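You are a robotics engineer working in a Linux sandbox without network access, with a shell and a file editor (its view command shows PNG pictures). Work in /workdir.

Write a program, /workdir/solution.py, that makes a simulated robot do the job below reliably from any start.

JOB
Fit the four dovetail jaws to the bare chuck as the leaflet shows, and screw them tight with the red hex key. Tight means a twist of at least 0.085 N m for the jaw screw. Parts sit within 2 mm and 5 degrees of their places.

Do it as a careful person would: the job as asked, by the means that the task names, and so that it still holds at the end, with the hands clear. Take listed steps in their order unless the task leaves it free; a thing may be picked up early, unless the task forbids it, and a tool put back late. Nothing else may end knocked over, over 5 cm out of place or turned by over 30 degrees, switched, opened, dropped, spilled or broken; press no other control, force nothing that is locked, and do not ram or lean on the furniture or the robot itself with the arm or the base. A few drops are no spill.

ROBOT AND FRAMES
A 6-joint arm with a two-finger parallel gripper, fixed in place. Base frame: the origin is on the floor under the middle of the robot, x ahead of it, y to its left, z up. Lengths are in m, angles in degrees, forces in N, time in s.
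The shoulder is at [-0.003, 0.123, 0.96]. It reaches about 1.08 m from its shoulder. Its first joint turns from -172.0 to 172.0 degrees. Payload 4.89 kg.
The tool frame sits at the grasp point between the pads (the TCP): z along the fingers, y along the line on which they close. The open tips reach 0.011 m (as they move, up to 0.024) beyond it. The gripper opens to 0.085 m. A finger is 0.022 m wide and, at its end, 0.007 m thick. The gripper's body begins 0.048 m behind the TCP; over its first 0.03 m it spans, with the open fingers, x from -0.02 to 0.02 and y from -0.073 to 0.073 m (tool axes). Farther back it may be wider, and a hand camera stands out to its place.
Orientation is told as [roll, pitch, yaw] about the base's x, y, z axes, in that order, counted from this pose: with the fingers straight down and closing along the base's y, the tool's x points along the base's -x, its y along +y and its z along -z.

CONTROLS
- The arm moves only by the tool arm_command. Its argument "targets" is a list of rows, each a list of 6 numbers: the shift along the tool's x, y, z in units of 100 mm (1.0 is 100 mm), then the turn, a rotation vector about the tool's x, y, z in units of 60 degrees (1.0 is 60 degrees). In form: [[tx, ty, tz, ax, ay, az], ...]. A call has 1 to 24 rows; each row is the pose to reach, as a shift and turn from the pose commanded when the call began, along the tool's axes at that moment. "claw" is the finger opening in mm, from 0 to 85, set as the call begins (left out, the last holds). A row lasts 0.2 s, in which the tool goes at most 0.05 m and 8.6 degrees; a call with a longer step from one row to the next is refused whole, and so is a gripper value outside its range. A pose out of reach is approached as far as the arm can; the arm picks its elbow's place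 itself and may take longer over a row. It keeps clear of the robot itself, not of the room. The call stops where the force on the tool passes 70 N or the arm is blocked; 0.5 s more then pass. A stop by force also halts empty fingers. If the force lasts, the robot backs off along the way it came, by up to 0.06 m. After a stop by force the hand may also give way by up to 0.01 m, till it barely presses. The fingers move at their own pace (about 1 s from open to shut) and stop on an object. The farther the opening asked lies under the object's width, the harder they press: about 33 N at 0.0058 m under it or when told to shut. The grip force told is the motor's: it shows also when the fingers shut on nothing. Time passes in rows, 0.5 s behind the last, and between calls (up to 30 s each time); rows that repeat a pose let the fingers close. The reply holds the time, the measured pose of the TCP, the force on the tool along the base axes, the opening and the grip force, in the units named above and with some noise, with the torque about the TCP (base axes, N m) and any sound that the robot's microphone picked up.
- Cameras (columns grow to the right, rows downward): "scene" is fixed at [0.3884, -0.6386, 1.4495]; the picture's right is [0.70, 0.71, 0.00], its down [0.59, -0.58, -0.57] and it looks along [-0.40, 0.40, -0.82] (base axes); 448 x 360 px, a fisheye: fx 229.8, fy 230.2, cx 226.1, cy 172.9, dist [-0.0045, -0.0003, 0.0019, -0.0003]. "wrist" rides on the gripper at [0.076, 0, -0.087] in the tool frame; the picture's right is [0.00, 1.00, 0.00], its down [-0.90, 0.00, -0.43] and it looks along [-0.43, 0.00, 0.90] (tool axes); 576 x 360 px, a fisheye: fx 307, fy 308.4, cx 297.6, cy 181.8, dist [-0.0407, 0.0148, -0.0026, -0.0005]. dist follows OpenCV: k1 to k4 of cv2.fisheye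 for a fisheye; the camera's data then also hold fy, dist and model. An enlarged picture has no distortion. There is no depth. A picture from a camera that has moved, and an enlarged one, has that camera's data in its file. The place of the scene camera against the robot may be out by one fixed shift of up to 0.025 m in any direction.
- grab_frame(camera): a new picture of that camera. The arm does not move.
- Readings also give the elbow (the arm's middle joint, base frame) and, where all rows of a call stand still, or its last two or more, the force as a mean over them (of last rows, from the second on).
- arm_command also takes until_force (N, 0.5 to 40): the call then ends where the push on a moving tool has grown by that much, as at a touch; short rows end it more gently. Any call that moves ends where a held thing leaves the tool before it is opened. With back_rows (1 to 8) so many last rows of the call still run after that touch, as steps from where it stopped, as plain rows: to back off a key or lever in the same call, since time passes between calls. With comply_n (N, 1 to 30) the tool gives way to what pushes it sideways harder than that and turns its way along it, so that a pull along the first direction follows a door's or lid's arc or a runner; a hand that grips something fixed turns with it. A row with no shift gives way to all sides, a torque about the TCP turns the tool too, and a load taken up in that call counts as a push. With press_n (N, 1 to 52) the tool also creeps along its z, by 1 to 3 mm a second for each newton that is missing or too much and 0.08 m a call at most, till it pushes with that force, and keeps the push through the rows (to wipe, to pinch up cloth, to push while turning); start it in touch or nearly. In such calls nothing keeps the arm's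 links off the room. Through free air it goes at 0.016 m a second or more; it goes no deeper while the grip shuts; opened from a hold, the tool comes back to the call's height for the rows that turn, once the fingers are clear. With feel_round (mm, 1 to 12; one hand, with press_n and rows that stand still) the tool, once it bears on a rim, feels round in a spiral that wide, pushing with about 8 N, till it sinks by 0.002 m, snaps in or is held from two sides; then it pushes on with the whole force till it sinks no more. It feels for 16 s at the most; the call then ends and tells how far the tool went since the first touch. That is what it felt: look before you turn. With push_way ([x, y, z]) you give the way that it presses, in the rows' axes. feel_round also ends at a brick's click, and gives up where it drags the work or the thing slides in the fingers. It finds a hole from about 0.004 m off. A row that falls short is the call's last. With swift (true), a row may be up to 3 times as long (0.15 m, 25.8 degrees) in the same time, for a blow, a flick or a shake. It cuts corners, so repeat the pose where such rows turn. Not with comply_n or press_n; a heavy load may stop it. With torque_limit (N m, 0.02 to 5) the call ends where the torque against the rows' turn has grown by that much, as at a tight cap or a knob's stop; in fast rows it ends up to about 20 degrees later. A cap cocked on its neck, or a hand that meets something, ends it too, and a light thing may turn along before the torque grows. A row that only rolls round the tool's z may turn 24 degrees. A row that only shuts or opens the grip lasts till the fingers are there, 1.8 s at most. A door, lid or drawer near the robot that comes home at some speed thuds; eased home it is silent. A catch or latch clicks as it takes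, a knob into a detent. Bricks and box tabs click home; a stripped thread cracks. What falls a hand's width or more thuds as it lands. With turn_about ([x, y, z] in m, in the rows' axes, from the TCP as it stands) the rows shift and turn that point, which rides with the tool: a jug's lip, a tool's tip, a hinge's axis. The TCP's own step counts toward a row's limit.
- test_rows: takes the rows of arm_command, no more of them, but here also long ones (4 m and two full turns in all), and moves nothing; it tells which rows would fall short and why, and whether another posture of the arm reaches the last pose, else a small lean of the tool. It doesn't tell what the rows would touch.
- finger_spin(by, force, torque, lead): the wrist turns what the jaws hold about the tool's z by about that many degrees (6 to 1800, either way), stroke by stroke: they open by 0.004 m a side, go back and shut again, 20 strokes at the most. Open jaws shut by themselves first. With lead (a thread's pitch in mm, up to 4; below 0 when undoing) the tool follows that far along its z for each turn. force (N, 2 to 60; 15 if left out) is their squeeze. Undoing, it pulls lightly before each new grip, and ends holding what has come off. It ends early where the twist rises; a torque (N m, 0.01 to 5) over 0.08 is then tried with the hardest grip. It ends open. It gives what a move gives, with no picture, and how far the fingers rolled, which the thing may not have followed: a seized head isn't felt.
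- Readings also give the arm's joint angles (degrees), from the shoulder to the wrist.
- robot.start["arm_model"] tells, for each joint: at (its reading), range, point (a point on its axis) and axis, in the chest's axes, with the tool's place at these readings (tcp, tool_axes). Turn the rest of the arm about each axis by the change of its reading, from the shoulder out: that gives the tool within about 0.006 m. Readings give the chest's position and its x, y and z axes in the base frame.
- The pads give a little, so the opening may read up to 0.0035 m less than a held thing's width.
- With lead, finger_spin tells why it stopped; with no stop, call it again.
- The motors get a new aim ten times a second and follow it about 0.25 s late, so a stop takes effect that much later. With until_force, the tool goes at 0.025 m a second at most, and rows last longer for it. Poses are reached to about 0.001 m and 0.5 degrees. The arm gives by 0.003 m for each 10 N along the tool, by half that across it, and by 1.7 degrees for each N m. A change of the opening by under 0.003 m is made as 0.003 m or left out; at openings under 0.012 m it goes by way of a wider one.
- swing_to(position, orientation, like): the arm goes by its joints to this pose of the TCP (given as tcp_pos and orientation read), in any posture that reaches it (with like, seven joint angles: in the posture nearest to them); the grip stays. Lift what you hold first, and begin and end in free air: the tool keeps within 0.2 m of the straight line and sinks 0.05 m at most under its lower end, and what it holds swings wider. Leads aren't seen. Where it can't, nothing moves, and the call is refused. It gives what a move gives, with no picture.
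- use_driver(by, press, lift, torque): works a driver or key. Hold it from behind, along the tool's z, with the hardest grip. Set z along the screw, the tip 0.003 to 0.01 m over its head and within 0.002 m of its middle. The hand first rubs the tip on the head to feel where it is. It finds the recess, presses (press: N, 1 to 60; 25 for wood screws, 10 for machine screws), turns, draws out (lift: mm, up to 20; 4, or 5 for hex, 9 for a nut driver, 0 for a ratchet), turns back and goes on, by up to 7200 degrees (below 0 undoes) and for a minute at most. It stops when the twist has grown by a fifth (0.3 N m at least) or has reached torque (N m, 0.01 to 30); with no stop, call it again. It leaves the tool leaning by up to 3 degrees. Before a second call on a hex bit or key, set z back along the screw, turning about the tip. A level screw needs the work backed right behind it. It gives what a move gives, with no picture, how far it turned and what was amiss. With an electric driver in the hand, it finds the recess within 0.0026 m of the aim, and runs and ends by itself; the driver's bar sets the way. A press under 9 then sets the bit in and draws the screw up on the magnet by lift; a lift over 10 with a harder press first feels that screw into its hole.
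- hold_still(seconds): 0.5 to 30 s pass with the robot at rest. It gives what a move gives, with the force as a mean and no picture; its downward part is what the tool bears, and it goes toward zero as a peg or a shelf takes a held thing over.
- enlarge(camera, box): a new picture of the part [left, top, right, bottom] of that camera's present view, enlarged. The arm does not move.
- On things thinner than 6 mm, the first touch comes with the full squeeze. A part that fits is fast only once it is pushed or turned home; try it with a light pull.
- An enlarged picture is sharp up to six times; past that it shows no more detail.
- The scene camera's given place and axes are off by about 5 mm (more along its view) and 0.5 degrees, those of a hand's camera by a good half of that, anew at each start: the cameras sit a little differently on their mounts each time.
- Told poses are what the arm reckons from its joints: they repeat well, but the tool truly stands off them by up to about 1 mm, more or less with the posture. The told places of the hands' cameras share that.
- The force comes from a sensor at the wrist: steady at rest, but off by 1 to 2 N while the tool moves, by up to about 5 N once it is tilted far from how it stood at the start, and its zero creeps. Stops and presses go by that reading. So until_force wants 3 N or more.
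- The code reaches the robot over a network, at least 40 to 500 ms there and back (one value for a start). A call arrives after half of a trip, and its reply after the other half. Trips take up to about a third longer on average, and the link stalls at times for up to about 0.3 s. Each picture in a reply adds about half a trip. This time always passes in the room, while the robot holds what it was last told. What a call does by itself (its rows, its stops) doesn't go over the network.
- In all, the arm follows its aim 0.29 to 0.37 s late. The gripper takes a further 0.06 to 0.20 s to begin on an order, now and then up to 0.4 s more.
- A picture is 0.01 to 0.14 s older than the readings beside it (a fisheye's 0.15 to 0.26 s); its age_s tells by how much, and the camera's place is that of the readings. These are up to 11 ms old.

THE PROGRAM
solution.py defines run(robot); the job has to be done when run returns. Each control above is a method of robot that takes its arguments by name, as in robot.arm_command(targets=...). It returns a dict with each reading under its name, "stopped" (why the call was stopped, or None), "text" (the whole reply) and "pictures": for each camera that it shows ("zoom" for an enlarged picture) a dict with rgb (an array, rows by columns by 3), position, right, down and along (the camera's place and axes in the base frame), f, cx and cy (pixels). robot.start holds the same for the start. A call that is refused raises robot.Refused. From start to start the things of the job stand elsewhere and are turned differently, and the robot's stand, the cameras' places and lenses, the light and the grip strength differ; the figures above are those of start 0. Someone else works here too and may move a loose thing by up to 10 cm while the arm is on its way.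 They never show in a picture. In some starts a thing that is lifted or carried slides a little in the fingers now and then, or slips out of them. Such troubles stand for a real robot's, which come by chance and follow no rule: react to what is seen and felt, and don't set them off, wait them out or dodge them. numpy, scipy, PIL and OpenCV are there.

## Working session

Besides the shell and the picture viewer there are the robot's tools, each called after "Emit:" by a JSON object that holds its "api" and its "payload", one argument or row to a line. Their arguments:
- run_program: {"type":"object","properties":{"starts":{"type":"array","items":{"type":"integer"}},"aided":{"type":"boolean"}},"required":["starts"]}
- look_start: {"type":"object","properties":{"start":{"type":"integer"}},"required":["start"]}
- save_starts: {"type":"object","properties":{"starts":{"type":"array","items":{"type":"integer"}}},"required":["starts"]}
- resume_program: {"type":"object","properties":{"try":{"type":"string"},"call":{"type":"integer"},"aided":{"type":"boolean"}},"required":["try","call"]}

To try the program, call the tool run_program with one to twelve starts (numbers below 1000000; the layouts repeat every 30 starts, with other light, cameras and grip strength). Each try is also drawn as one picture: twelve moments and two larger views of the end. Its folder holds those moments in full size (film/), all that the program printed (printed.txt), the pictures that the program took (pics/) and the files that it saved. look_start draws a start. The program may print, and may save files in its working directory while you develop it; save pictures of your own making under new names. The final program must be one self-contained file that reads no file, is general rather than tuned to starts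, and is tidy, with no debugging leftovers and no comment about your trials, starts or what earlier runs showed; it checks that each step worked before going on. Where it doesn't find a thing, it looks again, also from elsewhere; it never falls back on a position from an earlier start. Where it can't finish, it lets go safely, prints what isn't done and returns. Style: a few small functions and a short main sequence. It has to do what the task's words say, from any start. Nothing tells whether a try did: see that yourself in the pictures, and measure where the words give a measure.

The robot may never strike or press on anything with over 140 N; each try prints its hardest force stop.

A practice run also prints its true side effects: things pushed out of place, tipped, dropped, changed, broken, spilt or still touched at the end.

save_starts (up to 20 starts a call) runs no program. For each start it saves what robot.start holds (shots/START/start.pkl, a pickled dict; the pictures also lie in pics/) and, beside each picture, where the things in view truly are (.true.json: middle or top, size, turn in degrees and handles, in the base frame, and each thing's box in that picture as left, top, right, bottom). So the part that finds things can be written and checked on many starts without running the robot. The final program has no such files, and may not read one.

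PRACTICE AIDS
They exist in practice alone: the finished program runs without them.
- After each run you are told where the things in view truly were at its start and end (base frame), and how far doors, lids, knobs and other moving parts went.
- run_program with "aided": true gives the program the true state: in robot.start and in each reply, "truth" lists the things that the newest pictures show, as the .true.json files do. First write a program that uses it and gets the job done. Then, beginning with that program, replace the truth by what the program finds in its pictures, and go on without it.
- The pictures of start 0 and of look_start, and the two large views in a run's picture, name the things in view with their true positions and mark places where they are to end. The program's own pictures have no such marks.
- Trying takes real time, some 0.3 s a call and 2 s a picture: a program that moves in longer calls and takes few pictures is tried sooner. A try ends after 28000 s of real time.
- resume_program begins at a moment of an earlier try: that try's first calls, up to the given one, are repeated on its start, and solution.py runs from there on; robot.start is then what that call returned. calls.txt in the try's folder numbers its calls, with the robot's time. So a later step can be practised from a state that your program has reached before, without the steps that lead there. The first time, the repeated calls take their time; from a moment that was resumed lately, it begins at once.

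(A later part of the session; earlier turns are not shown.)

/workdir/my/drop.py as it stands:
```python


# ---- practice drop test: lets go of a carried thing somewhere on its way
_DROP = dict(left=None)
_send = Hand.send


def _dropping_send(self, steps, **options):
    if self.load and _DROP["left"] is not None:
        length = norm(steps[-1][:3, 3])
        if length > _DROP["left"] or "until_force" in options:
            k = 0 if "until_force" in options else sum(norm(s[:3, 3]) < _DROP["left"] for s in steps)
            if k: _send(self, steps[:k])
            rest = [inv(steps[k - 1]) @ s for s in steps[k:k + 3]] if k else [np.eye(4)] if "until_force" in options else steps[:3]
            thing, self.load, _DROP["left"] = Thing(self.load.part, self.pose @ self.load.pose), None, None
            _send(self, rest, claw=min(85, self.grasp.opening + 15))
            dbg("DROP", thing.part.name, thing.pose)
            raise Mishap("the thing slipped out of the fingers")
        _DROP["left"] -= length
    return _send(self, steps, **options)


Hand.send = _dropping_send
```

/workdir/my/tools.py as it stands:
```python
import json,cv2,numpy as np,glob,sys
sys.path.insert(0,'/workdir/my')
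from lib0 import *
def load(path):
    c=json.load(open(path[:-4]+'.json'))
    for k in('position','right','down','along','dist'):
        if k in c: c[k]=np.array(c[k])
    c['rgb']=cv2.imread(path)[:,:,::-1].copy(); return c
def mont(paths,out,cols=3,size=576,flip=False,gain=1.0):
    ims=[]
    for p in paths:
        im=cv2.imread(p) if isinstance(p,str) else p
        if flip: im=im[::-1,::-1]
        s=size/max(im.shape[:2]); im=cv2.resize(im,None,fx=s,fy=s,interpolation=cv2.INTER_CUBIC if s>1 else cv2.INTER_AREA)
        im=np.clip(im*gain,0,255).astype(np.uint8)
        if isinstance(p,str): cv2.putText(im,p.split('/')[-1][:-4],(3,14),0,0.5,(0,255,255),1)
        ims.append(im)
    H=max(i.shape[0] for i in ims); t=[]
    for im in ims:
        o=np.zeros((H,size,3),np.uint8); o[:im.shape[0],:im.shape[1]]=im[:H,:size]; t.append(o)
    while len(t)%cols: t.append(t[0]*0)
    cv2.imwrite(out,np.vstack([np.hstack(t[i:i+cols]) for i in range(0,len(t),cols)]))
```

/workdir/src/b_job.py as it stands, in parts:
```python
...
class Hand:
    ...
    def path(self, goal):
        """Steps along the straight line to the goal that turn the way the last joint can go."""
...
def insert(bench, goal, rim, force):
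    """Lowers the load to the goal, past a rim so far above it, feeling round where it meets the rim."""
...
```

Emit:
{"api": "run_program", "payload": {
  "starts": [20,21,22,23,24,25,26,27,28,29]
}}

```text
start 20: the program ran to its end; ended at 2483 s after 765 calls; force stops 0; side effects: none; picture: runs/028_start20/film.png
truly, at the start (base frame, m): dovetail jaw middle [0.495, 0.254, 0.753], turned 157.0 degrees; dovetail jaw middle [0.652, 0.355, 0.753], turned -44.0 degrees; dovetail jaw middle [0.828, 0.217, 0.753], turned 38.0 degrees; dovetail jaw middle [0.555, 0.358, 0.753], turned -148.0 degrees; jaw screw middle [0.556, 0.083, 0.774], turned 178.0 degrees; jaw screw middle [0.601, 0.082, 0.774], turned 178.0 degrees; purpleheart ring box middle [0.52, -0.135, 0.76], turned -90.0 degrees; miniature volcano bowl middle [0.52, -0.05, 0.751], turned -70.0 degrees; postal carton left bottom flap middle [0.545, -0.27, 0.748], turned to 0.0 degrees (shut 90.0, open 0.0); walnut napkin ring middle [0.605, -0.135, 0.756], turned -90.0 degrees; postal carton front bottom flap middle [0.541, -0.3, 0.742], turned to 0.0 degrees (shut 90.0, open 0.0); cherry egg cup middle [0.605, -0.05, 0.76], turned -90.0 degrees; postal carton left wall middle [0.63, -0.27, 0.748], turned to 2.0 degrees (shut 90.0, open 0.0); address label middle [0.75, -0.1, 0.815], turned -90.0 degrees; postal carton left top flap middle [0.715, -0.27, 0.748], turned to 0.0 degrees (shut 90.0, open 0.0); postal carton back bottom flap middle [0.541, -0.45, 0.751], turned to 0.0 degrees (shut 90.0, open 0.0)
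truly, at the end (base frame, m): dovetail jaw middle [0.68, 0.258, 0.829], turned 90.0 degrees; dovetail jaw middle [0.68, 0.192, 0.829], turned -90.0 degrees; dovetail jaw middle [0.713, 0.225, 0.829], turned 0.0 degrees; dovetail jaw middle [0.647, 0.225, 0.829], turned 179.0 degrees; jaw screw middle [0.641, 0.225, 0.823], turned 119.0 degrees; jaw screw middle [0.719, 0.225, 0.823], turned 156.0 degrees; jaw screw middle [0.68, 0.264, 0.823], turned -118.0 degrees; jaw screw middle [0.68, 0.186, 0.823], turned 73.0 degrees; red hex key middle [0.747, 0.077, 0.797], turned -92.0 degrees; screw rack middle [0.647, 0.081, 0.758], turned -92.0 degrees; chuck jaws leaflet middle [0.99, 0.238, 0.873], turned -92.0 degrees
truly, parts that move: postal carton left bottom flap turns from 90 (shut) to 0 (open) degrees: 0 at the start, 0 to 0 on the way, 0 at the end; postal carton front bottom flap turns from 90 (shut) to 0 (open) degrees: 0 at the start, 0 to 0 on the way, 0 at the end; postal carton left wall turns from 90 (shut) to 0 (open) degrees: 2 at the start, 2 to 2 on the way, 2 at the end; postal carton left top flap turns from 90 (shut) to 0 (open) degrees: 0 at the start, 0 to 0 on the way, 0 at the end; postal carton back bottom flap turns from 90 (shut) to 0 (open) degrees: 0 at the start, 0 to 0 on the way, 0 at the end
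All four jaws are fitted and screwed tight, and the key is back in the rack.

start 21: the program ran to its end; ended at 1675 s after 636 calls; force stops 0; side effects: none; picture: runs/028_start21/film.png
truly, at the start (base frame, m): dovetail jaw middle [0.736, 0.177, 0.753], turned 180.0 degrees; dovetail jaw middle [0.714, 0.006, 0.753], turned 123.0 degrees; dovetail jaw middle [0.54, 0.231, 0.753], turned -54.0 degrees; dovetail jaw middle [0.459, 0.049, 0.753], turned 165.0 degrees; jaw screw middle [0.552, -0.116, 0.774], turned -175.0 degrees; jaw screw middle [0.598, -0.112, 0.774], turned -175.0 degrees; jaw screw middle [0.643, -0.108, 0.774], turned -175.0 degrees; address label middle [0.7, -0.25, 0.815], turned -90.0 degrees; cherry egg cup middle [0.555, -0.2, 0.76], turned -90.0 degrees; red hex key middle [0.743, -0.1, 0.797], turned -85.0 degrees; walnut napkin ring middle [0.555, -0.285, 0.756], turned -90.0 degrees; miniature volcano bowl middle [0.47, -0.2, 0.751], turned -70.0 degrees; purpleheart ring box middle [0.47, -0.285, 0.76], turned -90.0 degrees; screw rack middle [0.643, -0.108, 0.758], turned -85.0 degrees; label feeder middle [0.726, -0.25, 0.777], turned -90.0 degrees; postal carton left wall middle [0.58, -0.42, 0.748], turned to 2.0 degrees (shut 90.0, open 0.0)
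truly, at the end (base frame, m): dovetail jaw middle [0.663, 0.075, 0.829], turned 0.0 degrees; dovetail jaw middle [0.598, 0.075, 0.829], turned -179.0 degrees; dovetail jaw middle [0.63, 0.042, 0.829], turned -90.0 degrees; dovetail jaw middle [0.63, 0.108, 0.829], turned 90.0 degrees; jaw screw middle [0.591, 0.075, 0.823], turned -178.0 degrees; jaw screw middle [0.669, 0.075, 0.823], turned 152.0 degrees; jaw screw middle [0.63, 0.114, 0.823], turned -113.0 degrees; jaw screw middle [0.63, 0.036, 0.823], turned 69.0 degrees; red hex key middle [0.742, -0.1, 0.797], turned -86.0 degrees; chuck jaws leaflet middle [0.902, 0.091, 0.873], turned -84.0 degrees; screw rack middle [0.643, -0.108, 0.758], turned -85.0 degrees
truly, parts that move: postal carton left wall turns from 90 (shut) to 0 (open) degrees: 2 at the start, 2 to 2 on the way, 2 at the end; postal carton left top flap turns from 90 (shut) to 0 (open) degrees: 0 at the start, 0 to 0 on the way, 0 at the end
Trying again: the jaw slipped out of the fingers.
All four jaws are fitted and screwed tight, and the key is back in the rack.

start 22: the program ran to its end; ended at 1529 s after 589 calls; force stops 0; side effects: none; picture: runs/028_start22/film.png
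truly, at the start (base frame, m): dovetail jaw middle [0.98, 0.248, 0.753], turned 3.0 degrees; dovetail jaw middle [0.716, 0.305, 0.753], turned 117.0 degrees; dovetail jaw middle [0.693, 0.166, 0.753], turned 137.0 degrees; dovetail jaw middle [0.973, 0.065, 0.753], turned -79.0 degrees
truly, at the end (base frame, m): dovetail jaw middle [0.797, 0.125, 0.829], turned 180.0 degrees; dovetail jaw middle [0.83, 0.158, 0.829], turned 90.0 degrees; dovetail jaw middle [0.83, 0.092, 0.829], turned -90.0 degrees; dovetail jaw middle [0.863, 0.125, 0.829], turned 0.0 degrees; jaw screw middle [0.791, 0.125, 0.823], turned 145.0 degrees; jaw screw middle [0.869, 0.125, 0.823], turned 158.0 degrees; jaw screw middle [0.83, 0.086, 0.823], turned 66.0 degrees; screw rack middle [0.87, -0.074, 0.758], turned -94.0 degrees; cherry egg cup middle [0.755, -0.15, 0.76], turned -90.0 degrees; address label middle [0.9, -0.2, 0.815], turned -90.0 degrees; miniature volcano bowl middle [0.67, -0.15, 0.751], turned -70.0 degrees; red hex key middle [0.97, -0.077, 0.797], turned 87.0 degrees; walnut napkin ring middle [0.755, -0.235, 0.756], turned -90.0 degrees; label feeder middle [0.926, -0.2, 0.777], turned -90.0 degrees; purpleheart ring box middle [0.67, -0.235, 0.76], turned -90.0 degrees; postal carton left wall middle [0.78, -0.37, 0.748], turned to 2.0 degrees (shut 90.0, open 0.0)
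truly, parts that move: postal carton left top flap turns from 90 (shut) to 0 (open) degrees: 0 at the start, 0 to 0 on the way, 0 at the end; postal carton left wall turns from 90 (shut) to 0 (open) degrees: 2 at the start, 2 to 2 on the way, 2 at the end; postal carton left bottom flap turns from 90 (shut) to 0 (open) degrees: 0 at the start, 0 to 0 on the way, 0 at the end
Trying again: the fingers did not close on the jaw.
All four jaws are fitted and screwed tight, and the key is back in the rack.

start 23: the program ran to its end; ended at 1805 s after 639 calls; force stops 0; side effects: none; picture: runs/028_start23/film.png
truly, at the start (base frame, m): dovetail jaw middle [0.547, 0.037, 0.753], turned 9.0 degrees; dovetail jaw middle [0.578, 0.216, 0.753], turned -153.0 degrees; dovetail jaw middle [0.703, 0.298, 0.753], turned -121.0 degrees; dovetail jaw middle [0.841, 0.184, 0.753], turned 69.0 degrees; jaw screw middle [0.596, -0.101, 0.774], turned -173.0 degrees; jaw screw middle [0.642, -0.095, 0.774], turned -173.0 degrees; miniature volcano bowl middle [0.52, -0.2, 0.751], turned -70.0 degrees; cherry egg cup middle [0.605, -0.2, 0.76], turned -90.0 degrees; purpleheart ring box middle [0.52, -0.285, 0.76], turned -90.0 degrees; walnut napkin ring middle [0.605, -0.285, 0.756], turned -90.0 degrees; screw rack middle [0.688, -0.09, 0.758], turned -83.0 degrees; address label middle [0.75, -0.25, 0.815], turned -90.0 degrees; red hex key middle [0.787, -0.079, 0.797], turned -83.0 degrees; postal carton left bottom flap middle [0.545, -0.42, 0.748], turned to 0.0 degrees (shut 90.0, open 0.0); label feeder middle [0.776, -0.25, 0.777], turned -90.0 degrees; postal carton left wall middle [0.63, -0.42, 0.748], turned to 2.0 degrees (shut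 90.0, open 0.0)
truly, at the end (base frame, m): dovetail jaw middle [0.713, 0.075, 0.829], turned 0.0 degrees; dovetail jaw middle [0.68, 0.042, 0.829], turned -89.0 degrees; dovetail jaw middle [0.647, 0.075, 0.829], turned -180.0 degrees; dovetail jaw middle [0.68, 0.107, 0.829], turned 90.0 degrees; jaw screw middle [0.641, 0.075, 0.823], turned 152.0 degrees; jaw screw middle [0.719, 0.075, 0.823], turned -178.0 degrees; jaw screw middle [0.68, 0.114, 0.823], turned -123.0 degrees; jaw screw middle [0.68, 0.036, 0.823], turned 99.0 degrees; red hex key middle [0.786, -0.078, 0.797], turned -83.0 degrees; screw rack middle [0.688, -0.09, 0.758], turned -83.0 degrees; chuck jaws leaflet middle [1.022, 0.087, 0.873], turned -90.0 degrees
truly, parts that move: postal carton left bottom flap turns from 90 (shut) to 0 (open) degrees: 0 at the start, 0 to 0 on the way, 0 at the end; postal carton left wall turns from 90 (shut) to 0 (open) degrees: 2 at the start, 2 to 2 on the way, 2 at the end; postal carton left top flap turns from 90 (shut) to 0 (open) degrees: 0 at the start, 0 to 0 on the way, 0 at the end
All four jaws are fitted and screwed tight, and the key is back in the rack.

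start 24: the program ran to its end; ended at 3014 s after 2098 calls; force stops 0; side effects: cj screw2 on the floor; pk bowl was pushed out of place; picture: runs/028_start24/film.png
truly, at the start (base frame, m): dovetail jaw middle [0.517, 0.241, 0.753], turned -125.0 degrees; dovetail jaw middle [0.473, 0.081, 0.753], turned 120.0 degrees; dovetail jaw middle [0.727, -0.01, 0.753], turned 13.0 degrees; dovetail jaw middle [0.615, 0.215, 0.753], turned 135.0 degrees; jaw screw middle [0.441, -0.113, 0.774], turned 179.0 degrees; jaw screw middle [0.487, -0.114, 0.774], turned 179.0 degrees; jaw screw middle [0.533, -0.114, 0.774], turned 179.0 degrees; jaw screw middle [0.579, -0.115, 0.774], turned 179.0 degrees
truly, at the end (base frame, m): dovetail jaw middle [0.63, 0.042, 0.829], turned -90.0 degrees; dovetail jaw middle [0.662, 0.075, 0.829], turned 0.0 degrees; dovetail jaw middle [0.597, 0.075, 0.829], turned 179.0 degrees; dovetail jaw middle [0.63, 0.108, 0.829], turned 90.0 degrees; jaw screw middle [0.669, 0.075, 0.827], turned -178.0 degrees; jaw screw middle [0.63, 0.036, 0.827], turned 90.0 degrees; miniature volcano bowl middle [0.479, -0.207, 0.751], turned 22.0 degrees; screw rack middle [0.487, -0.106, 0.758], turned -46.0 degrees; red hex key middle [0.562, -0.036, 0.797], turned -51.0 degrees; cherry egg cup middle [0.555, -0.2, 0.76], turned -90.0 degrees; purpleheart ring box middle [0.47, -0.285, 0.76], turned -90.0 degrees; walnut napkin ring middle [0.555, -0.285, 0.756], turned -90.0 degrees; address label middle [0.7, -0.25, 0.815], turned -90.0 degrees; label feeder middle [0.726, -0.25, 0.777], turned -90.0 degrees; postal carton left bottom flap middle [0.495, -0.42, 0.748], turned to 0.0 degrees (shut 90.0, open 0.0);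 postal carton left wall middle [0.58, -0.42, 0.748], turned to 2.0 degrees (shut 90.0, open 0.0)
truly, parts that move: postal carton left wall turns from 90 (shut) to 0 (open) degrees: 2 at the start, 2 to 2 on the way, 2 at the end; postal carton left bottom flap turns from 90 (shut) to 0 (open) degrees: 0 at the start, 0 to 0 on the way, 0 at the end
Trying again: the screw slipped out of the fingers.
Trying again: the arm fell short.
Trying again: the fingers did not close on the screw.
Trying again: the fingers did not close on the screw.
Trying again: the fingers did not close on the screw.
Trying again: the fingers did not close on the screw.
Trying again: no screw can be grasped.
Trying again: no screw can be grasped.
Trying again: no screw can be grasped.
Trying again: no screw can be grasped.
Trying again: no screw can be grasped.
Trying again: no screw can be grasped.
Trying again: the fingers did not close on the screw.
Trying again: no screw can be grasped.
Trying again: no screw can be grasped.
Trying again: no screw can be grasped.
Trying again: no screw can be grasped.
Trying again: no screw can be grasped.
Trying again: no screw can be grasped.
Trying again: no screw can be grasped.
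Trying again: the screw slipped out of the fingers.
Trying again: no screw can be grasped.
Trying again: no screw can be grasped.
Trying again: no screw can be grasped.
Trying again: no screw can be grasped.
Trying again: no screw can be grasped.
Trying again: no screw can be grasped.
Trying again: no screw can be grasped.
Trying again: the fingers did not close on the screw.
Trying again: no screw can be grasped.
Trying again: no screw can be grasped.
Trying again: no screw can be grasped.
Trying again: no screw can be grasped.
Trying again: no screw can be grasped.
Trying again: no screw can be grasped.
Trying again: the fingers did not close on the screw.
Trying again: the fingers did not close on the screw.
Trying again: no screw can be grasped.
Trying again: no screw can be grasped.
Trying again: no screw can be grasped.
Trying again: no screw can be grasped.
Stopped: a step failed again and again. Not done:
- set screw (near)
- turn screw (right)
- turn screw (left)
- turn screw (far)
- turn screw (near)
- put key back

start 25: the program ran to its end; ended at 1789 s after 665 calls; force stops 0; side effects: none; picture: runs/028_start25/film.png
truly, at the start (base frame, m): dovetail jaw middle [0.609, 0.217, 0.753], turned 17.0 degrees; dovetail jaw middle [0.814, 0.24, 0.753], turned 175.0 degrees; dovetail jaw middle [0.919, 0.122, 0.753], turned 33.0 degrees; dovetail jaw middle [0.657, 0.058, 0.753], turned 53.0 degrees; jaw screw middle [0.637, -0.107, 0.774], turned -173.0 degrees
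truly, at the end (base frame, m): dovetail jaw middle [0.78, 0.042, 0.829], turned -90.0 degrees; dovetail jaw middle [0.747, 0.075, 0.829], turned 180.0 degrees; dovetail jaw middle [0.813, 0.075, 0.829], turned 0.0 degrees; dovetail jaw middle [0.78, 0.107, 0.829], turned 90.0 degrees; jaw screw middle [0.741, 0.075, 0.823], turned 159.0 degrees; jaw screw middle [0.819, 0.075, 0.823], turned 123.0 degrees; jaw screw middle [0.78, 0.114, 0.823], turned -115.0 degrees; jaw screw middle [0.78, 0.036, 0.823], turned 52.0 degrees; red hex key middle [0.826, -0.083, 0.797], turned -82.0 degrees; screw rack middle [0.728, -0.095, 0.758], turned -82.0 degrees; chuck jaws leaflet middle [1.099, 0.103, 0.873], turned -94.0 degrees
Trying again: the jaw slipped out of the fingers.
All four jaws are fitted and screwed tight, and the key is back in the rack.

start 26: the program ran to its end; ended at 1351 s after 494 calls; force stops 0; side effects: none; picture: runs/028_start26/film.png
truly, at the start (base frame, m): dovetail jaw middle [0.487, 0.053, 0.753], turned 118.0 degrees; dovetail jaw middle [0.533, 0.154, 0.753], turned 122.0 degrees; dovetail jaw middle [0.632, 0.254, 0.753], turned -51.0 degrees; dovetail jaw middle [0.762, 0.271, 0.753], turned 118.0 degrees; jaw screw middle [0.567, -0.028, 0.774], turned 169.0 degrees; jaw screw middle [0.612, -0.036, 0.774], turned 169.0 degrees; jaw screw middle [0.657, -0.045, 0.774], turned 169.0 degrees
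truly, at the end (base frame, m): dovetail jaw middle [0.648, 0.125, 0.829], turned -179.0 degrees; dovetail jaw middle [0.712, 0.125, 0.829], turned 0.0 degrees; dovetail jaw middle [0.68, 0.093, 0.829], turned -90.0 degrees; dovetail jaw middle [0.68, 0.157, 0.829], turned 90.0 degrees; jaw screw middle [0.641, 0.125, 0.823], turned 159.0 degrees; jaw screw middle [0.719, 0.125, 0.823], turned 148.0 degrees; jaw screw middle [0.68, 0.164, 0.823], turned -113.0 degrees; jaw screw middle [0.68, 0.086, 0.823], turned 68.0 degrees; red hex key middle [0.755, -0.064, 0.797], turned -102.0 degrees; screw rack middle [0.657, -0.045, 0.758], turned -101.0 degrees; chuck jaws leaflet middle [0.984, 0.132, 0.873], turned -97.0 degrees
truly, parts that move: postal carton left bottom flap turns from 90 (shut) to 0 (open) degrees: 0 at the start, 0 to 0 on the way, 0 at the end; postal carton left wall turns from 90 (shut) to 0 (open) degrees: 2 at the start, 2 to 2 on the way, 2 at the end; postal carton front bottom flap turns from 90 (shut) to 0 (open) degrees: 0 at the start, 0 to 0 on the way, 0 at the end
All four jaws are fitted and screwed tight, and the key is back in the rack.

start 27: the program ran to its end; ended at 2088 s after 671 calls; force stops 0; side effects: none; picture: runs/028_start27/film.png
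truly, at the start (base frame, m): dovetail jaw middle [0.671, 0.049, 0.753], turned -122.0 degrees; dovetail jaw middle [0.66, 0.278, 0.753], turned 33.0 degrees; dovetail jaw middle [0.676, 0.153, 0.753], turned -110.0 degrees; dovetail jaw middle [0.836, 0.233, 0.753], turned 63.0 degrees; purpleheart ring box middle [0.67, -0.285, 0.76], turned -90.0 degrees; miniature volcano bowl middle [0.67, -0.2, 0.751], turned -70.0 degrees; walnut napkin ring middle [0.755, -0.285, 0.756], turned -90.0 degrees; cherry egg cup middle [0.755, -0.2, 0.76], turned -90.0 degrees; postal carton left bottom flap middle [0.695, -0.42, 0.748], turned to 0.0 degrees (shut 90.0, open 0.0); postal carton front bottom flap middle [0.691, -0.45, 0.742], turned to 0.0 degrees (shut 90.0, open 0.0); screw rack middle [0.749, -0.07, 0.758], turned -93.0 degrees; red hex key middle [0.849, -0.075, 0.797], turned -93.0 degrees; postal carton left wall middle [0.78, -0.42, 0.748], turned to 2.0 degrees (shut 90.0, open 0.0)
truly, at the end (base frame, m): dovetail jaw middle [0.863, 0.075, 0.829], turned 0.0 degrees; dovetail jaw middle [0.797, 0.074, 0.829], turned -179.0 degrees; dovetail jaw middle [0.83, 0.042, 0.829], turned -89.0 degrees; dovetail jaw middle [0.83, 0.107, 0.829], turned 90.0 degrees; jaw screw middle [0.791, 0.075, 0.823], turned 180.0 degrees; jaw screw middle [0.869, 0.075, 0.823], turned -173.0 degrees; jaw screw middle [0.83, 0.114, 0.823], turned -112.0 degrees; jaw screw middle [0.83, 0.036, 0.823], turned 59.0 degrees; red hex key middle [0.847, -0.074, 0.797], turned -93.0 degrees; screw rack middle [0.748, -0.069, 0.758], turned -93.0 degrees; chuck jaws leaflet middle [1.138, 0.007, 0.873], turned -86.0 degrees
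truly, parts that move: postal carton left bottom flap turns from 90 (shut) to 0 (open) degrees: 0 at the start, 0 to 0 on the way, 0 at the end; postal carton front bottom flap turns from 90 (shut) to 0 (open) degrees: 0 at the start, 0 to 0 on the way, 0 at the end; postal carton left wall turns from 90 (shut) to 0 (open) degrees: 2 at the start, 2 to 2 on the way, 2 at the end; postal carton left top flap turns from 90 (shut) to 0 (open) degrees: 0 at the start, 0 to 0 on the way, 0 at the end
All four jaws are fitted and screwed tight, and the key is back in the rack.

start 28: the program ran to its end; ended at 1692 s after 616 calls; force stops 0; side effects: none; picture: runs/028_start28/film.png
truly, at the start (base frame, m): dovetail jaw middle [0.624, 0.35, 0.753], turned 147.0 degrees; dovetail jaw middle [0.567, 0.178, 0.753], turned -81.0 degrees; dovetail jaw middle [0.858, 0.344, 0.753], turned 121.0 degrees; dovetail jaw middle [0.847, 0.265, 0.753], turned 100.0 degrees; red hex key middle [0.788, 0.051, 0.797], turned -89.0 degrees; screw rack middle [0.688, 0.049, 0.758], turned -89.0 degrees; miniature volcano bowl middle [0.57, -0.1, 0.751], turned -70.0 degrees; cherry egg cup middle [0.655, -0.1, 0.76], turned -90.0 degrees
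truly, at the end (base frame, m): dovetail jaw middle [0.697, 0.175, 0.829], turned -180.0 degrees; dovetail jaw middle [0.73, 0.142, 0.829], turned -90.0 degrees; dovetail jaw middle [0.763, 0.174, 0.829], turned -1.0 degrees; dovetail jaw middle [0.73, 0.207, 0.829], turned 90.0 degrees; jaw screw middle [0.73, 0.214, 0.823], turned -121.0 degrees; jaw screw middle [0.73, 0.136, 0.823], turned 62.0 degrees; jaw screw middle [0.691, 0.175, 0.823], turned 157.0 degrees; red hex key middle [0.787, 0.048, 0.797], turned -89.0 degrees; screw rack middle [0.687, 0.049, 0.758], turned -89.0 degrees; chuck jaws leaflet middle [1.057, 0.199, 0.873], turned -96.0 degrees
truly, parts that move: postal carton left bottom flap turns from 90 (shut) to 0 (open) degrees: 0 at the start, 0 to 0 on the way, 0 at the end
Trying again: the fingers did not close on the jaw.
All four jaws are fitted and screwed tight, and the key is back in the rack.

start 29: the program ran to its end; ended at 1540 s after 552 calls; force stops 0; side effects: none; picture: runs/028_start29/film.png
truly, at the start (base frame, m): dovetail jaw middle [0.845, 0.062, 0.753], turned 66.0 degrees; dovetail jaw middle [0.582, 0.255, 0.753], turned -72.0 degrees; dovetail jaw middle [0.511, 0.092, 0.753], turned 2.0 degrees; dovetail jaw middle [0.58, 0.112, 0.753], turned -130.0 degrees; jaw screw middle [0.512, -0.065, 0.774], turned 167.0 degrees
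truly, at the end (base frame, m): dovetail jaw middle [0.68, 0.107, 0.829], turned 90.0 degrees; dovetail jaw middle [0.647, 0.075, 0.829], turned -180.0 degrees; dovetail jaw middle [0.713, 0.075, 0.829], turned 0.0 degrees; dovetail jaw middle [0.68, 0.042, 0.829], turned -90.0 degrees; jaw screw middle [0.641, 0.075, 0.823], turned -166.0 degrees; jaw screw middle [0.719, 0.075, 0.823], turned 157.0 degrees; jaw screw middle [0.68, 0.114, 0.823], turned -112.0 degrees; jaw screw middle [0.68, 0.036, 0.823], turned 56.0 degrees; red hex key middle [0.698, -0.108, 0.797], turned -102.0 degrees; screw rack middle [0.601, -0.086, 0.758], turned -103.0 degrees; chuck jaws leaflet middle [1.008, 0.044, 0.873], turned -88.0 degrees
truly, parts that move: postal carton left wall turns from 90 (shut) to 0 (open) degrees: 2 at the start, 2 to 2 on the way, 2 at the end; postal carton left top flap turns from 90 (shut) to 0 (open) degrees: 0 at the start, 0 to 0 on the way, 0 at the end; postal carton left bottom flap turns from 90 (shut) to 0 (open) degrees: 0 at the start, 0 to 0 on the way, 0 at the end
Trying again: the jaw slipped out of the fingers.
Trying again: the jaw slipped out of the fingers.
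All four jaws are fitted and screwed tight, and the key is back in the rack.
```

```bash
cd /workdir && md5sum solution.py && ls runs/028_start22 runs/028_start22/film runs/028_start24 && ls runs/028_start22/pics | tail -8 && ls runs/028_start28/pics | tail -8 && cat my/pv.py
```

```text
1fad4d884c869a944f6ced3285d66798  solution.py
runs/028_start22:
calls.txt
film
film.png
pics
printed.txt
solution.py

runs/028_start22/film:
00_0s.png
01_36s.png
02_86s.png
03_128s.png
04_178s.png
05_278s.png
06_387s.png
07_590s.png
08_798s.png
09_1016s.png
10_1330s.png
11_1529s.png

runs/028_start24:
calls.txt
film
film.png
pics
printed.txt
solution.py
619_zoom.json
619_zoom.png
626_zoom.json
626_zoom.png
641_wrist.json
641_wrist.png
642_zoom.json
642_zoom.png
658_zoom.json
658_zoom.png
660_zoom.json
660_zoom.png
674_wrist.json
674_wrist.png
675_zoom.json
675_zoom.png
import sys,re,os,glob
sys.path.insert(0,'/workdir/my')
from tools import *
def picmap(run):
    calls=[int(l.split()[0]) for l in open(run+'/log.txt') if re.match(r'\d+ (enl|gra)',l)]
    pics=[p for p in sorted(glob.glob(run+'/pics/*.png'),key=lambda p:int(os.path.basename(p).split('_')[0])) if not os.path.basename(p).startswith('000')]
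    return dict(zip(calls,pics[-len(calls):]))
def rundir(r): return glob.glob('/workdir/runs/'+r+'*')[0] if not '_' in r else '/workdir/runs/'+r
if __name__=='__main__':
    # pv.py cols size run:a-b run:c,d
    cols,size=int(sys.argv[1]),int(sys.argv[2]); ims=[]
    for spec in sys.argv[3:]:
        r,cs=spec.split(':'); m=picmap(rundir(r))
        for c in cs.split(','):
            a,b=(c.split('-')*2)[:2] if '-' in c else (c,c)
            for k in m:
                if int(a)<=k<=int(b):
                    im=cv2.imread(m[k]); im=np.clip(im*(110/max(60,im.mean())),0,255).astype(np.uint8); cv2.putText(im,f"{r.split('start')[-1]}:{k}",(4,26),0,0.9,(0,255,255),2); ims.append(im)
    mont(ims,'/workdir/my/v.png',cols=cols,size=size)
```

View /workdir/runs/028_start24/film.png

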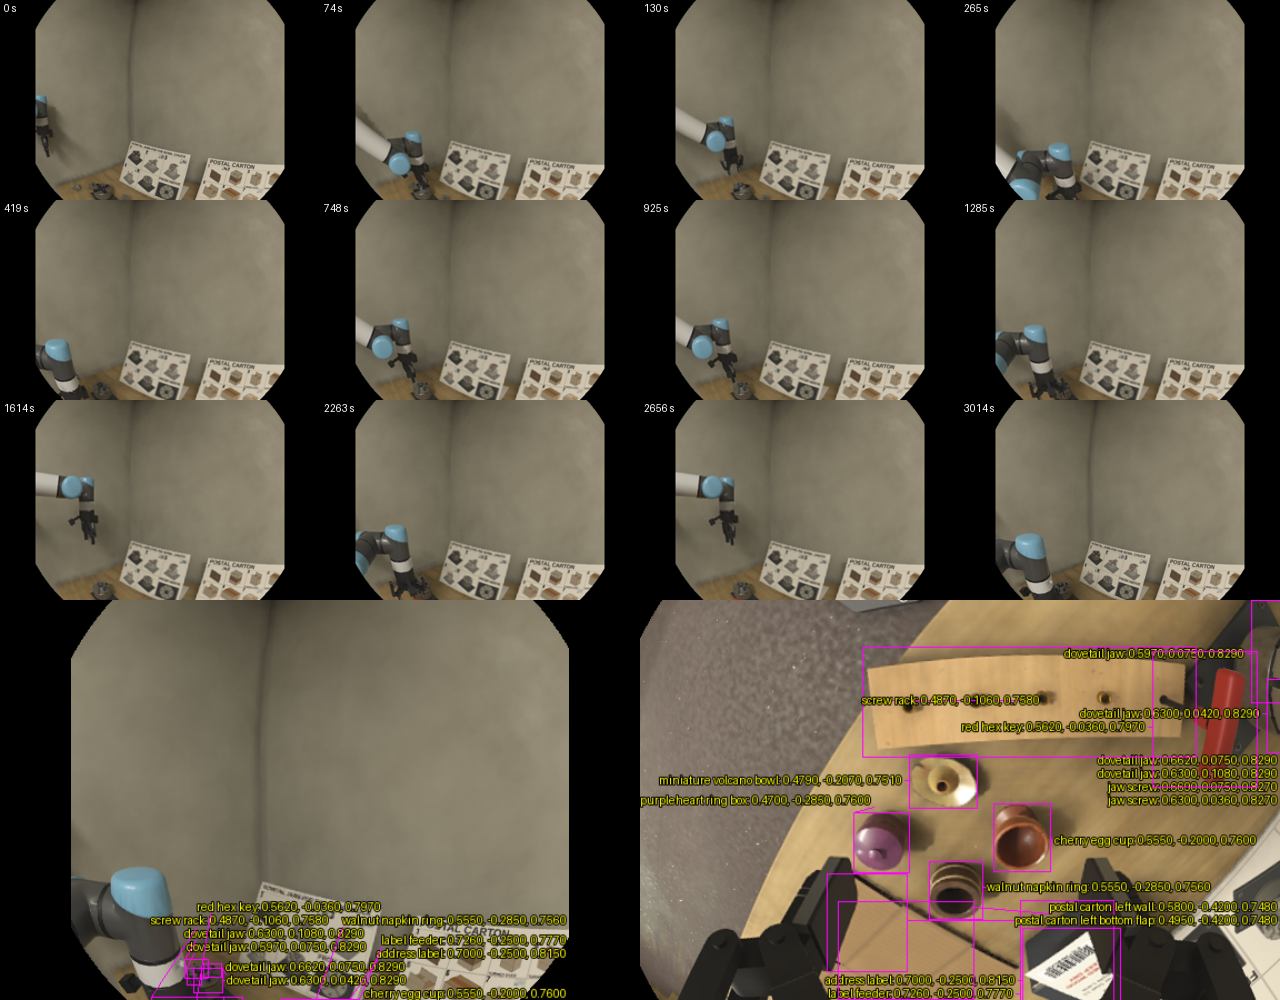

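```bash
cd /workdir && head -5 runs/028_start24/calls.txt | cut -c1-300; wc -l runs/028_start24/calls.txt; ls runs/028_start24/pics | wc -l; ls runs/028_start24/pics | grep png | sed 's/.png//' | sort -n | sed -n 1,140p | tr '\n' ' '; cat my/tools.py | head -60; cat my/mkresume.py
```

```text
1 0.1 s grab_frame
2 2.0 s arm_command
3 2.1 s grab_frame
4 2.8 s enlarge
5 5.5 s arm_command
2098 runs/028_start24/calls.txt
2606
000_scene 000_wrist 001_wrist 003_wrist 004_zoom 007_zoom 009_zoom 011_zoom 014_zoom 018_zoom 022_wrist 024_zoom 028_wrist 029_zoom 030_zoom 031_zoom 032_zoom 033_zoom 034_zoom 037_wrist 038_zoom 044_zoom 054_zoom 061_zoom 076_zoom 080_zoom 085_zoom 094_zoom 100_zoom 115_zoom 117_zoom 122_zoom 128_zoom 134_zoom 148_zoom 150_zoom 155_zoom 161_zoom 168_zoom 181_zoom 183_zoom 187_wrist 188_zoom 189_zoom 190_zoom 191_zoom 192_zoom 194_wrist 195_zoom 197_wrist 198_zoom 200_wrist 201_zoom 203_wrist 204_zoom 209_zoom 218_zoom 221_zoom 235_zoom 239_zoom 243_zoom 249_zoom 254_zoom 257_wrist 258_zoom 259_zoom 260_zoom 261_zoom 262_zoom 264_wrist 265_zoom 266_zoom 267_zoom 269_wrist 270_zoom 271_zoom 272_zoom 275_wrist 276_zoom 277_zoom 278_zoom 280_wrist 281_zoom 282_zoom 283_zoom 286_zoom 288_zoom 290_zoom 294_zoom 303_zoom 306_zoom 320_zoom 322_zoom 327_zoom 335_zoom 338_zoom 351_zoom 353_zoom 366_zoom 399_zoom 403_wrist 404_zoom 405_zoom 406_zoom 407_zoom 408_zoom 410_wrist 411_zoom 412_zoom 413_zoom 414_zoom 416_wrist 417_zoom 418_zoom 419_zoom 420_zoom 422_wrist 423_zoom 424_zoom 425_zoom 426_zoom 428_wrist 429_zoom 430_zoom 431_zoom 432_zoom 435_zoom 437_zoom 439_zoom 457_zoom 460_wrist 461_zoom 462_zoom 463_zoom 464_zoom 465_zoom 467_wrist 468_zoom 469_zoom 470_zoom import json,cv2,numpy as np,glob,sys
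sys.path.insert(0,'/workdir/my')
from lib0 import *
def load(path):
    c=json.load(open(path[:-4]+'.json'))
    for k in('position','right','down','along','dist'):
        if k in c: c[k]=np.array(c[k])
    c['rgb']=cv2.imread(path)[:,:,::-1].copy(); return c
def mont(paths,out,cols=3,size=576,flip=False,gain=1.0):
    ims=[]
    for p in paths:
        im=cv2.imread(p) if isinstance(p,str) else p
        if flip: im=im[::-1,::-1]
        s=size/max(im.shape[:2]); im=cv2.resize(im,None,fx=s,fy=s,interpolation=cv2.INTER_CUBIC if s>1 else cv2.INTER_AREA)
        im=np.clip(im*gain,0,255).astype(np.uint8)
        if isinstance(p,str): cv2.putText(im,p.split('/')[-1][:-4],(3,14),0,0.5,(0,255,255),1)
        ims.append(im)
    H=max(i.shape[0] for i in ims); t=[]
    for im in ims:
        o=np.zeros((H,size,3),np.uint8); o[:im.shape[0],:im.shape[1]]=im[:H,:size]; t.append(o)
    while len(t)%cols: t.append(t[0]*0)
    cv2.imwrite(out,np.vstack([np.hstack(t[i:i+cols]) for i in range(0,len(t),cols)]))
import sys,pickle,numpy as np
# mkresume.py RUN CALL [dropkey] -> my/resume.py
d=pickle.load(open(f'/workdir/runs/{sys.argv[1]}/state.pkl','rb')); s=d[max(k for k in d if k<=int(sys.argv[2]))]
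def f(v):
    if isinstance(v,np.ndarray): return f"np.array({v.tolist()})"
    if isinstance(v,(list,tuple)): return "["+",".join(f(x) for x in v)+"]"
    return repr(float(v)) if isinstance(v,(np.floating,float)) else repr(v.item() if isinstance(v,np.bool_) else v)
src=open('/workdir/my/drop.py').read()+"\nSTATE={"+",".join(f"{k!r}:{f(v)}" for k,v in s.items())+"}\n"+"""

def restore(robot):
    robot.start = robot.hold_still(seconds=0.5)
    hand = Hand(robot); hand.camera_error = STATE["error"]; hand.first = hand.look()
    overview, limits = Bench.overview, Bench.measure_limits
    Bench.overview = Bench.measure_limits = lambda *a: None
    bench = Bench(hand, raised(STATE["frame"], SLIDE_Z - BENCH_Z))
    Bench.overview, Bench.measure_limits = overview, limits
    bench.rack, bench.pulled, bench.left, bench.leaflet = STATE["rack"], STATE["pulled"], STATE["left"], STATE["leaflet"]
    bench.vacated = STATE.get("vacated", [])
    for seat, s in zip(bench.seats, STATE["seats"]): seat.jaw, seat.screwed, seat.tight = s
    return bench

def step(bench, seat, check, action, drop=None):
    _DROP["left"] = drop
    try:
        persist(bench, seat, check, action); dbg("STEP OK", action.__name__, drop); return True
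    except Defeat as d:
        dbg("DEFEAT", action.__name__, d); empty_hand(bench)

def drop_key(bench, far):
    def act(bench, _):
        fetch(bench, KEY, bench.rack)
        _DROP["left"] = far; _DROP["key"] = True
        bench.travel(pose(*placed(bench.frame, (-0.09, 0.11, 0.235)), yaw=heading(bench.frame[:, 0])) @ DOWN)
        bench.hand.touch(bench.hand.pose)
    _DROP.pop("key", None)
    step(bench, None, lambda *a: "key" in _DROP, act)
    return step(bench, None, key_is_back, put_key_back)

def _run(robot):
    bench = restore(robot)
"""+"".join("    "+l+"\n" for l in sys.argv[3].split(";;"))
open('/workdir/my/resume.py','w').write(src)
```

```bash
cd /workdir && python3 - <<'E'
import sys
sys.path.insert(0,'my')
from tools import *
import glob
ims=[]
for s,n in ((22,(619,626,641,642)),(28,(658,660,674,675))):
    for k in n:
        p=glob.glob(f'runs/028_start{s}/pics/{k}_*.png')[0]
        im=cv2.imread(p); im=np.clip(im*(110/max(60,im.mean())),0,255).astype(np.uint8); cv2.putText(im,f"{s}:{k}",(4,26),0,0.9,(0,255,255),2); ims.append(im)
mont(ims,'my/v.png',cols=4,size=380)
E
```

```text
(no output)
```

View /workdir/my/v.png

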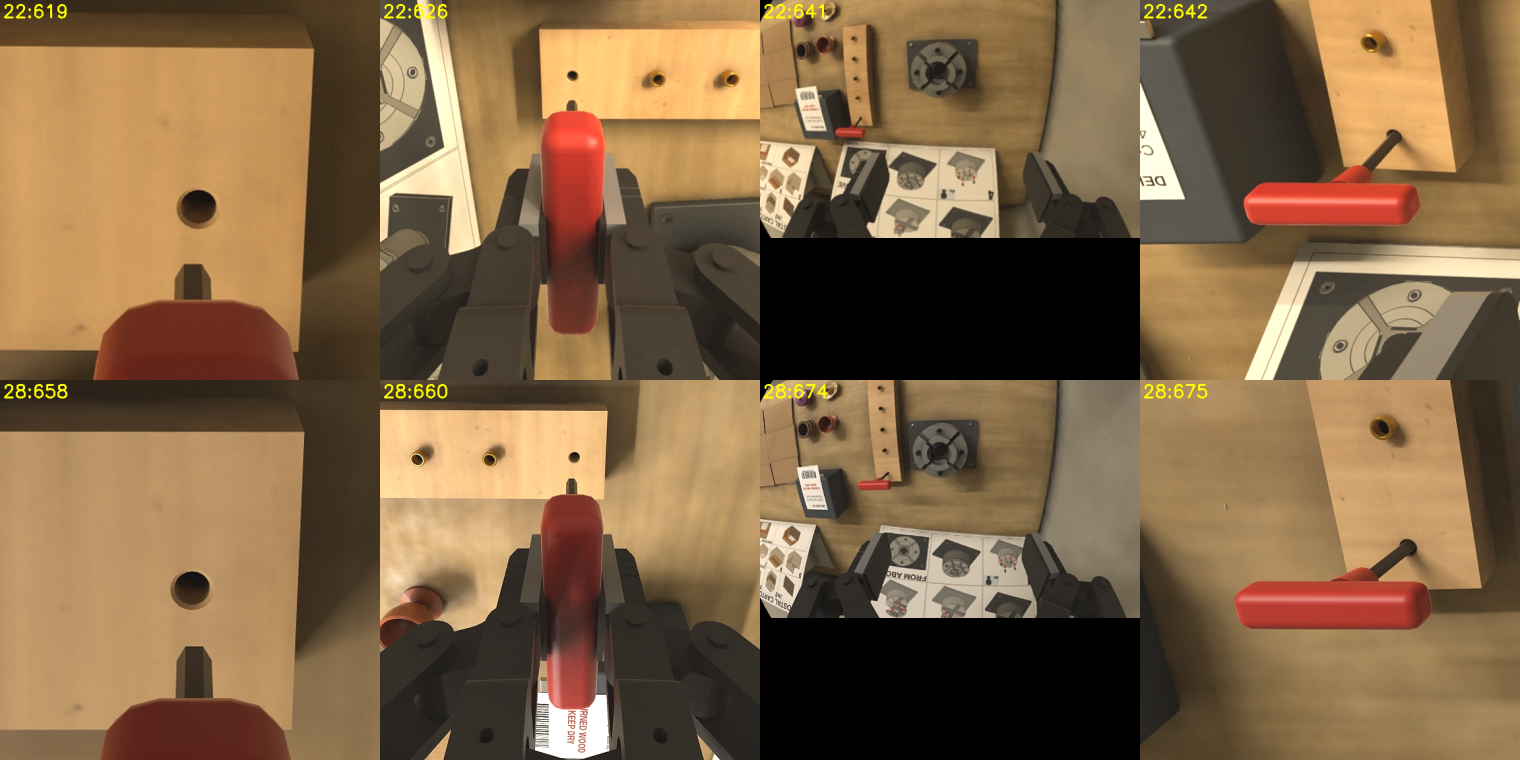

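```bash
cd /workdir && cat > my/pw.py <<'E'
# pw.py cols size run:a-b,c   (picture numbers as in pics/)
import sys,os,glob
sys.path.insert(0,'/workdir/my')
from tools import *
cols,size=int(sys.argv[1]),int(sys.argv[2]); ims=[]
for spec in sys.argv[3:]:
    r,cs=spec.split(':')
    m={int(os.path.basename(p).split('_')[0]):p for p in glob.glob(f'/workdir/runs/{r}/pics/*.png')}
    for c in cs.split(','):
        a,b=(c.split('-')*2)[:2] if '-' in c else (c,c)
        for k in sorted(m):
            if int(a)<=k<=int(b):
                im=cv2.imread(m[k]); im=np.clip(im*(110/max(60,im.mean())),0,255).astype(np.uint8); cv2.putText(im,f"{r.split('start')[-1]}:{k}",(4,26),0,0.9,(0,255,255),2); ims.append(im)
mont(ims,'/workdir/my/v.png',cols=cols,size=size)
E
for s in 22 28; do grep -n use_driver runs/028_start$s/calls.txt | cut -d: -f2 | tr '\n' ';'; echo; done; sed -n 1,3p runs/028_start24/printed.txt; python3 my/pw.py 6 260 028_start24:187,209,218,221,235,239,243,249,254,257,258-262,264,286,288,290,294,303,306,320,322,327,335,338,351,353,366,399,403,410
```

```text
420 663.1 s use_driver;431 731.2 s use_driver;442 798.5 s use_driver;454 870.2 s use_driver;465 948.1 s use_driver;476 1015.9 s use_driver;487 1087.8 s use_driver;495 1116.7 s use_driver;507 1192.3 s use_driver;518 1253.8 s use_driver;530 1330.3 s use_driver;541 1395.3 s use_driver;552 1466.6 s use_driver;
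339 565.2 s use_driver;350 642.4 s use_driver;361 689.6 s use_driver;373 765.0 s use_driver;384 838.9 s use_driver;395 887.4 s use_driver;407 954.3 s use_driver;416 1006.0 s use_driver;427 1074.2 s use_driver;438 1140.8 s use_driver;449 1172.1 s use_driver;461 1200.4 s use_driver;473 1282.9 s use_driver;516 1396.1 s use_driver;527 1472.5 s use_driver;538 1537.8 s use_driver;549 1580.4 s use_driver;593 1659.5 s use_driver;
Trying again: the screw slipped out of the fingers.
Trying again: the arm fell short.
Trying again: the fingers did not close on the screw.
```

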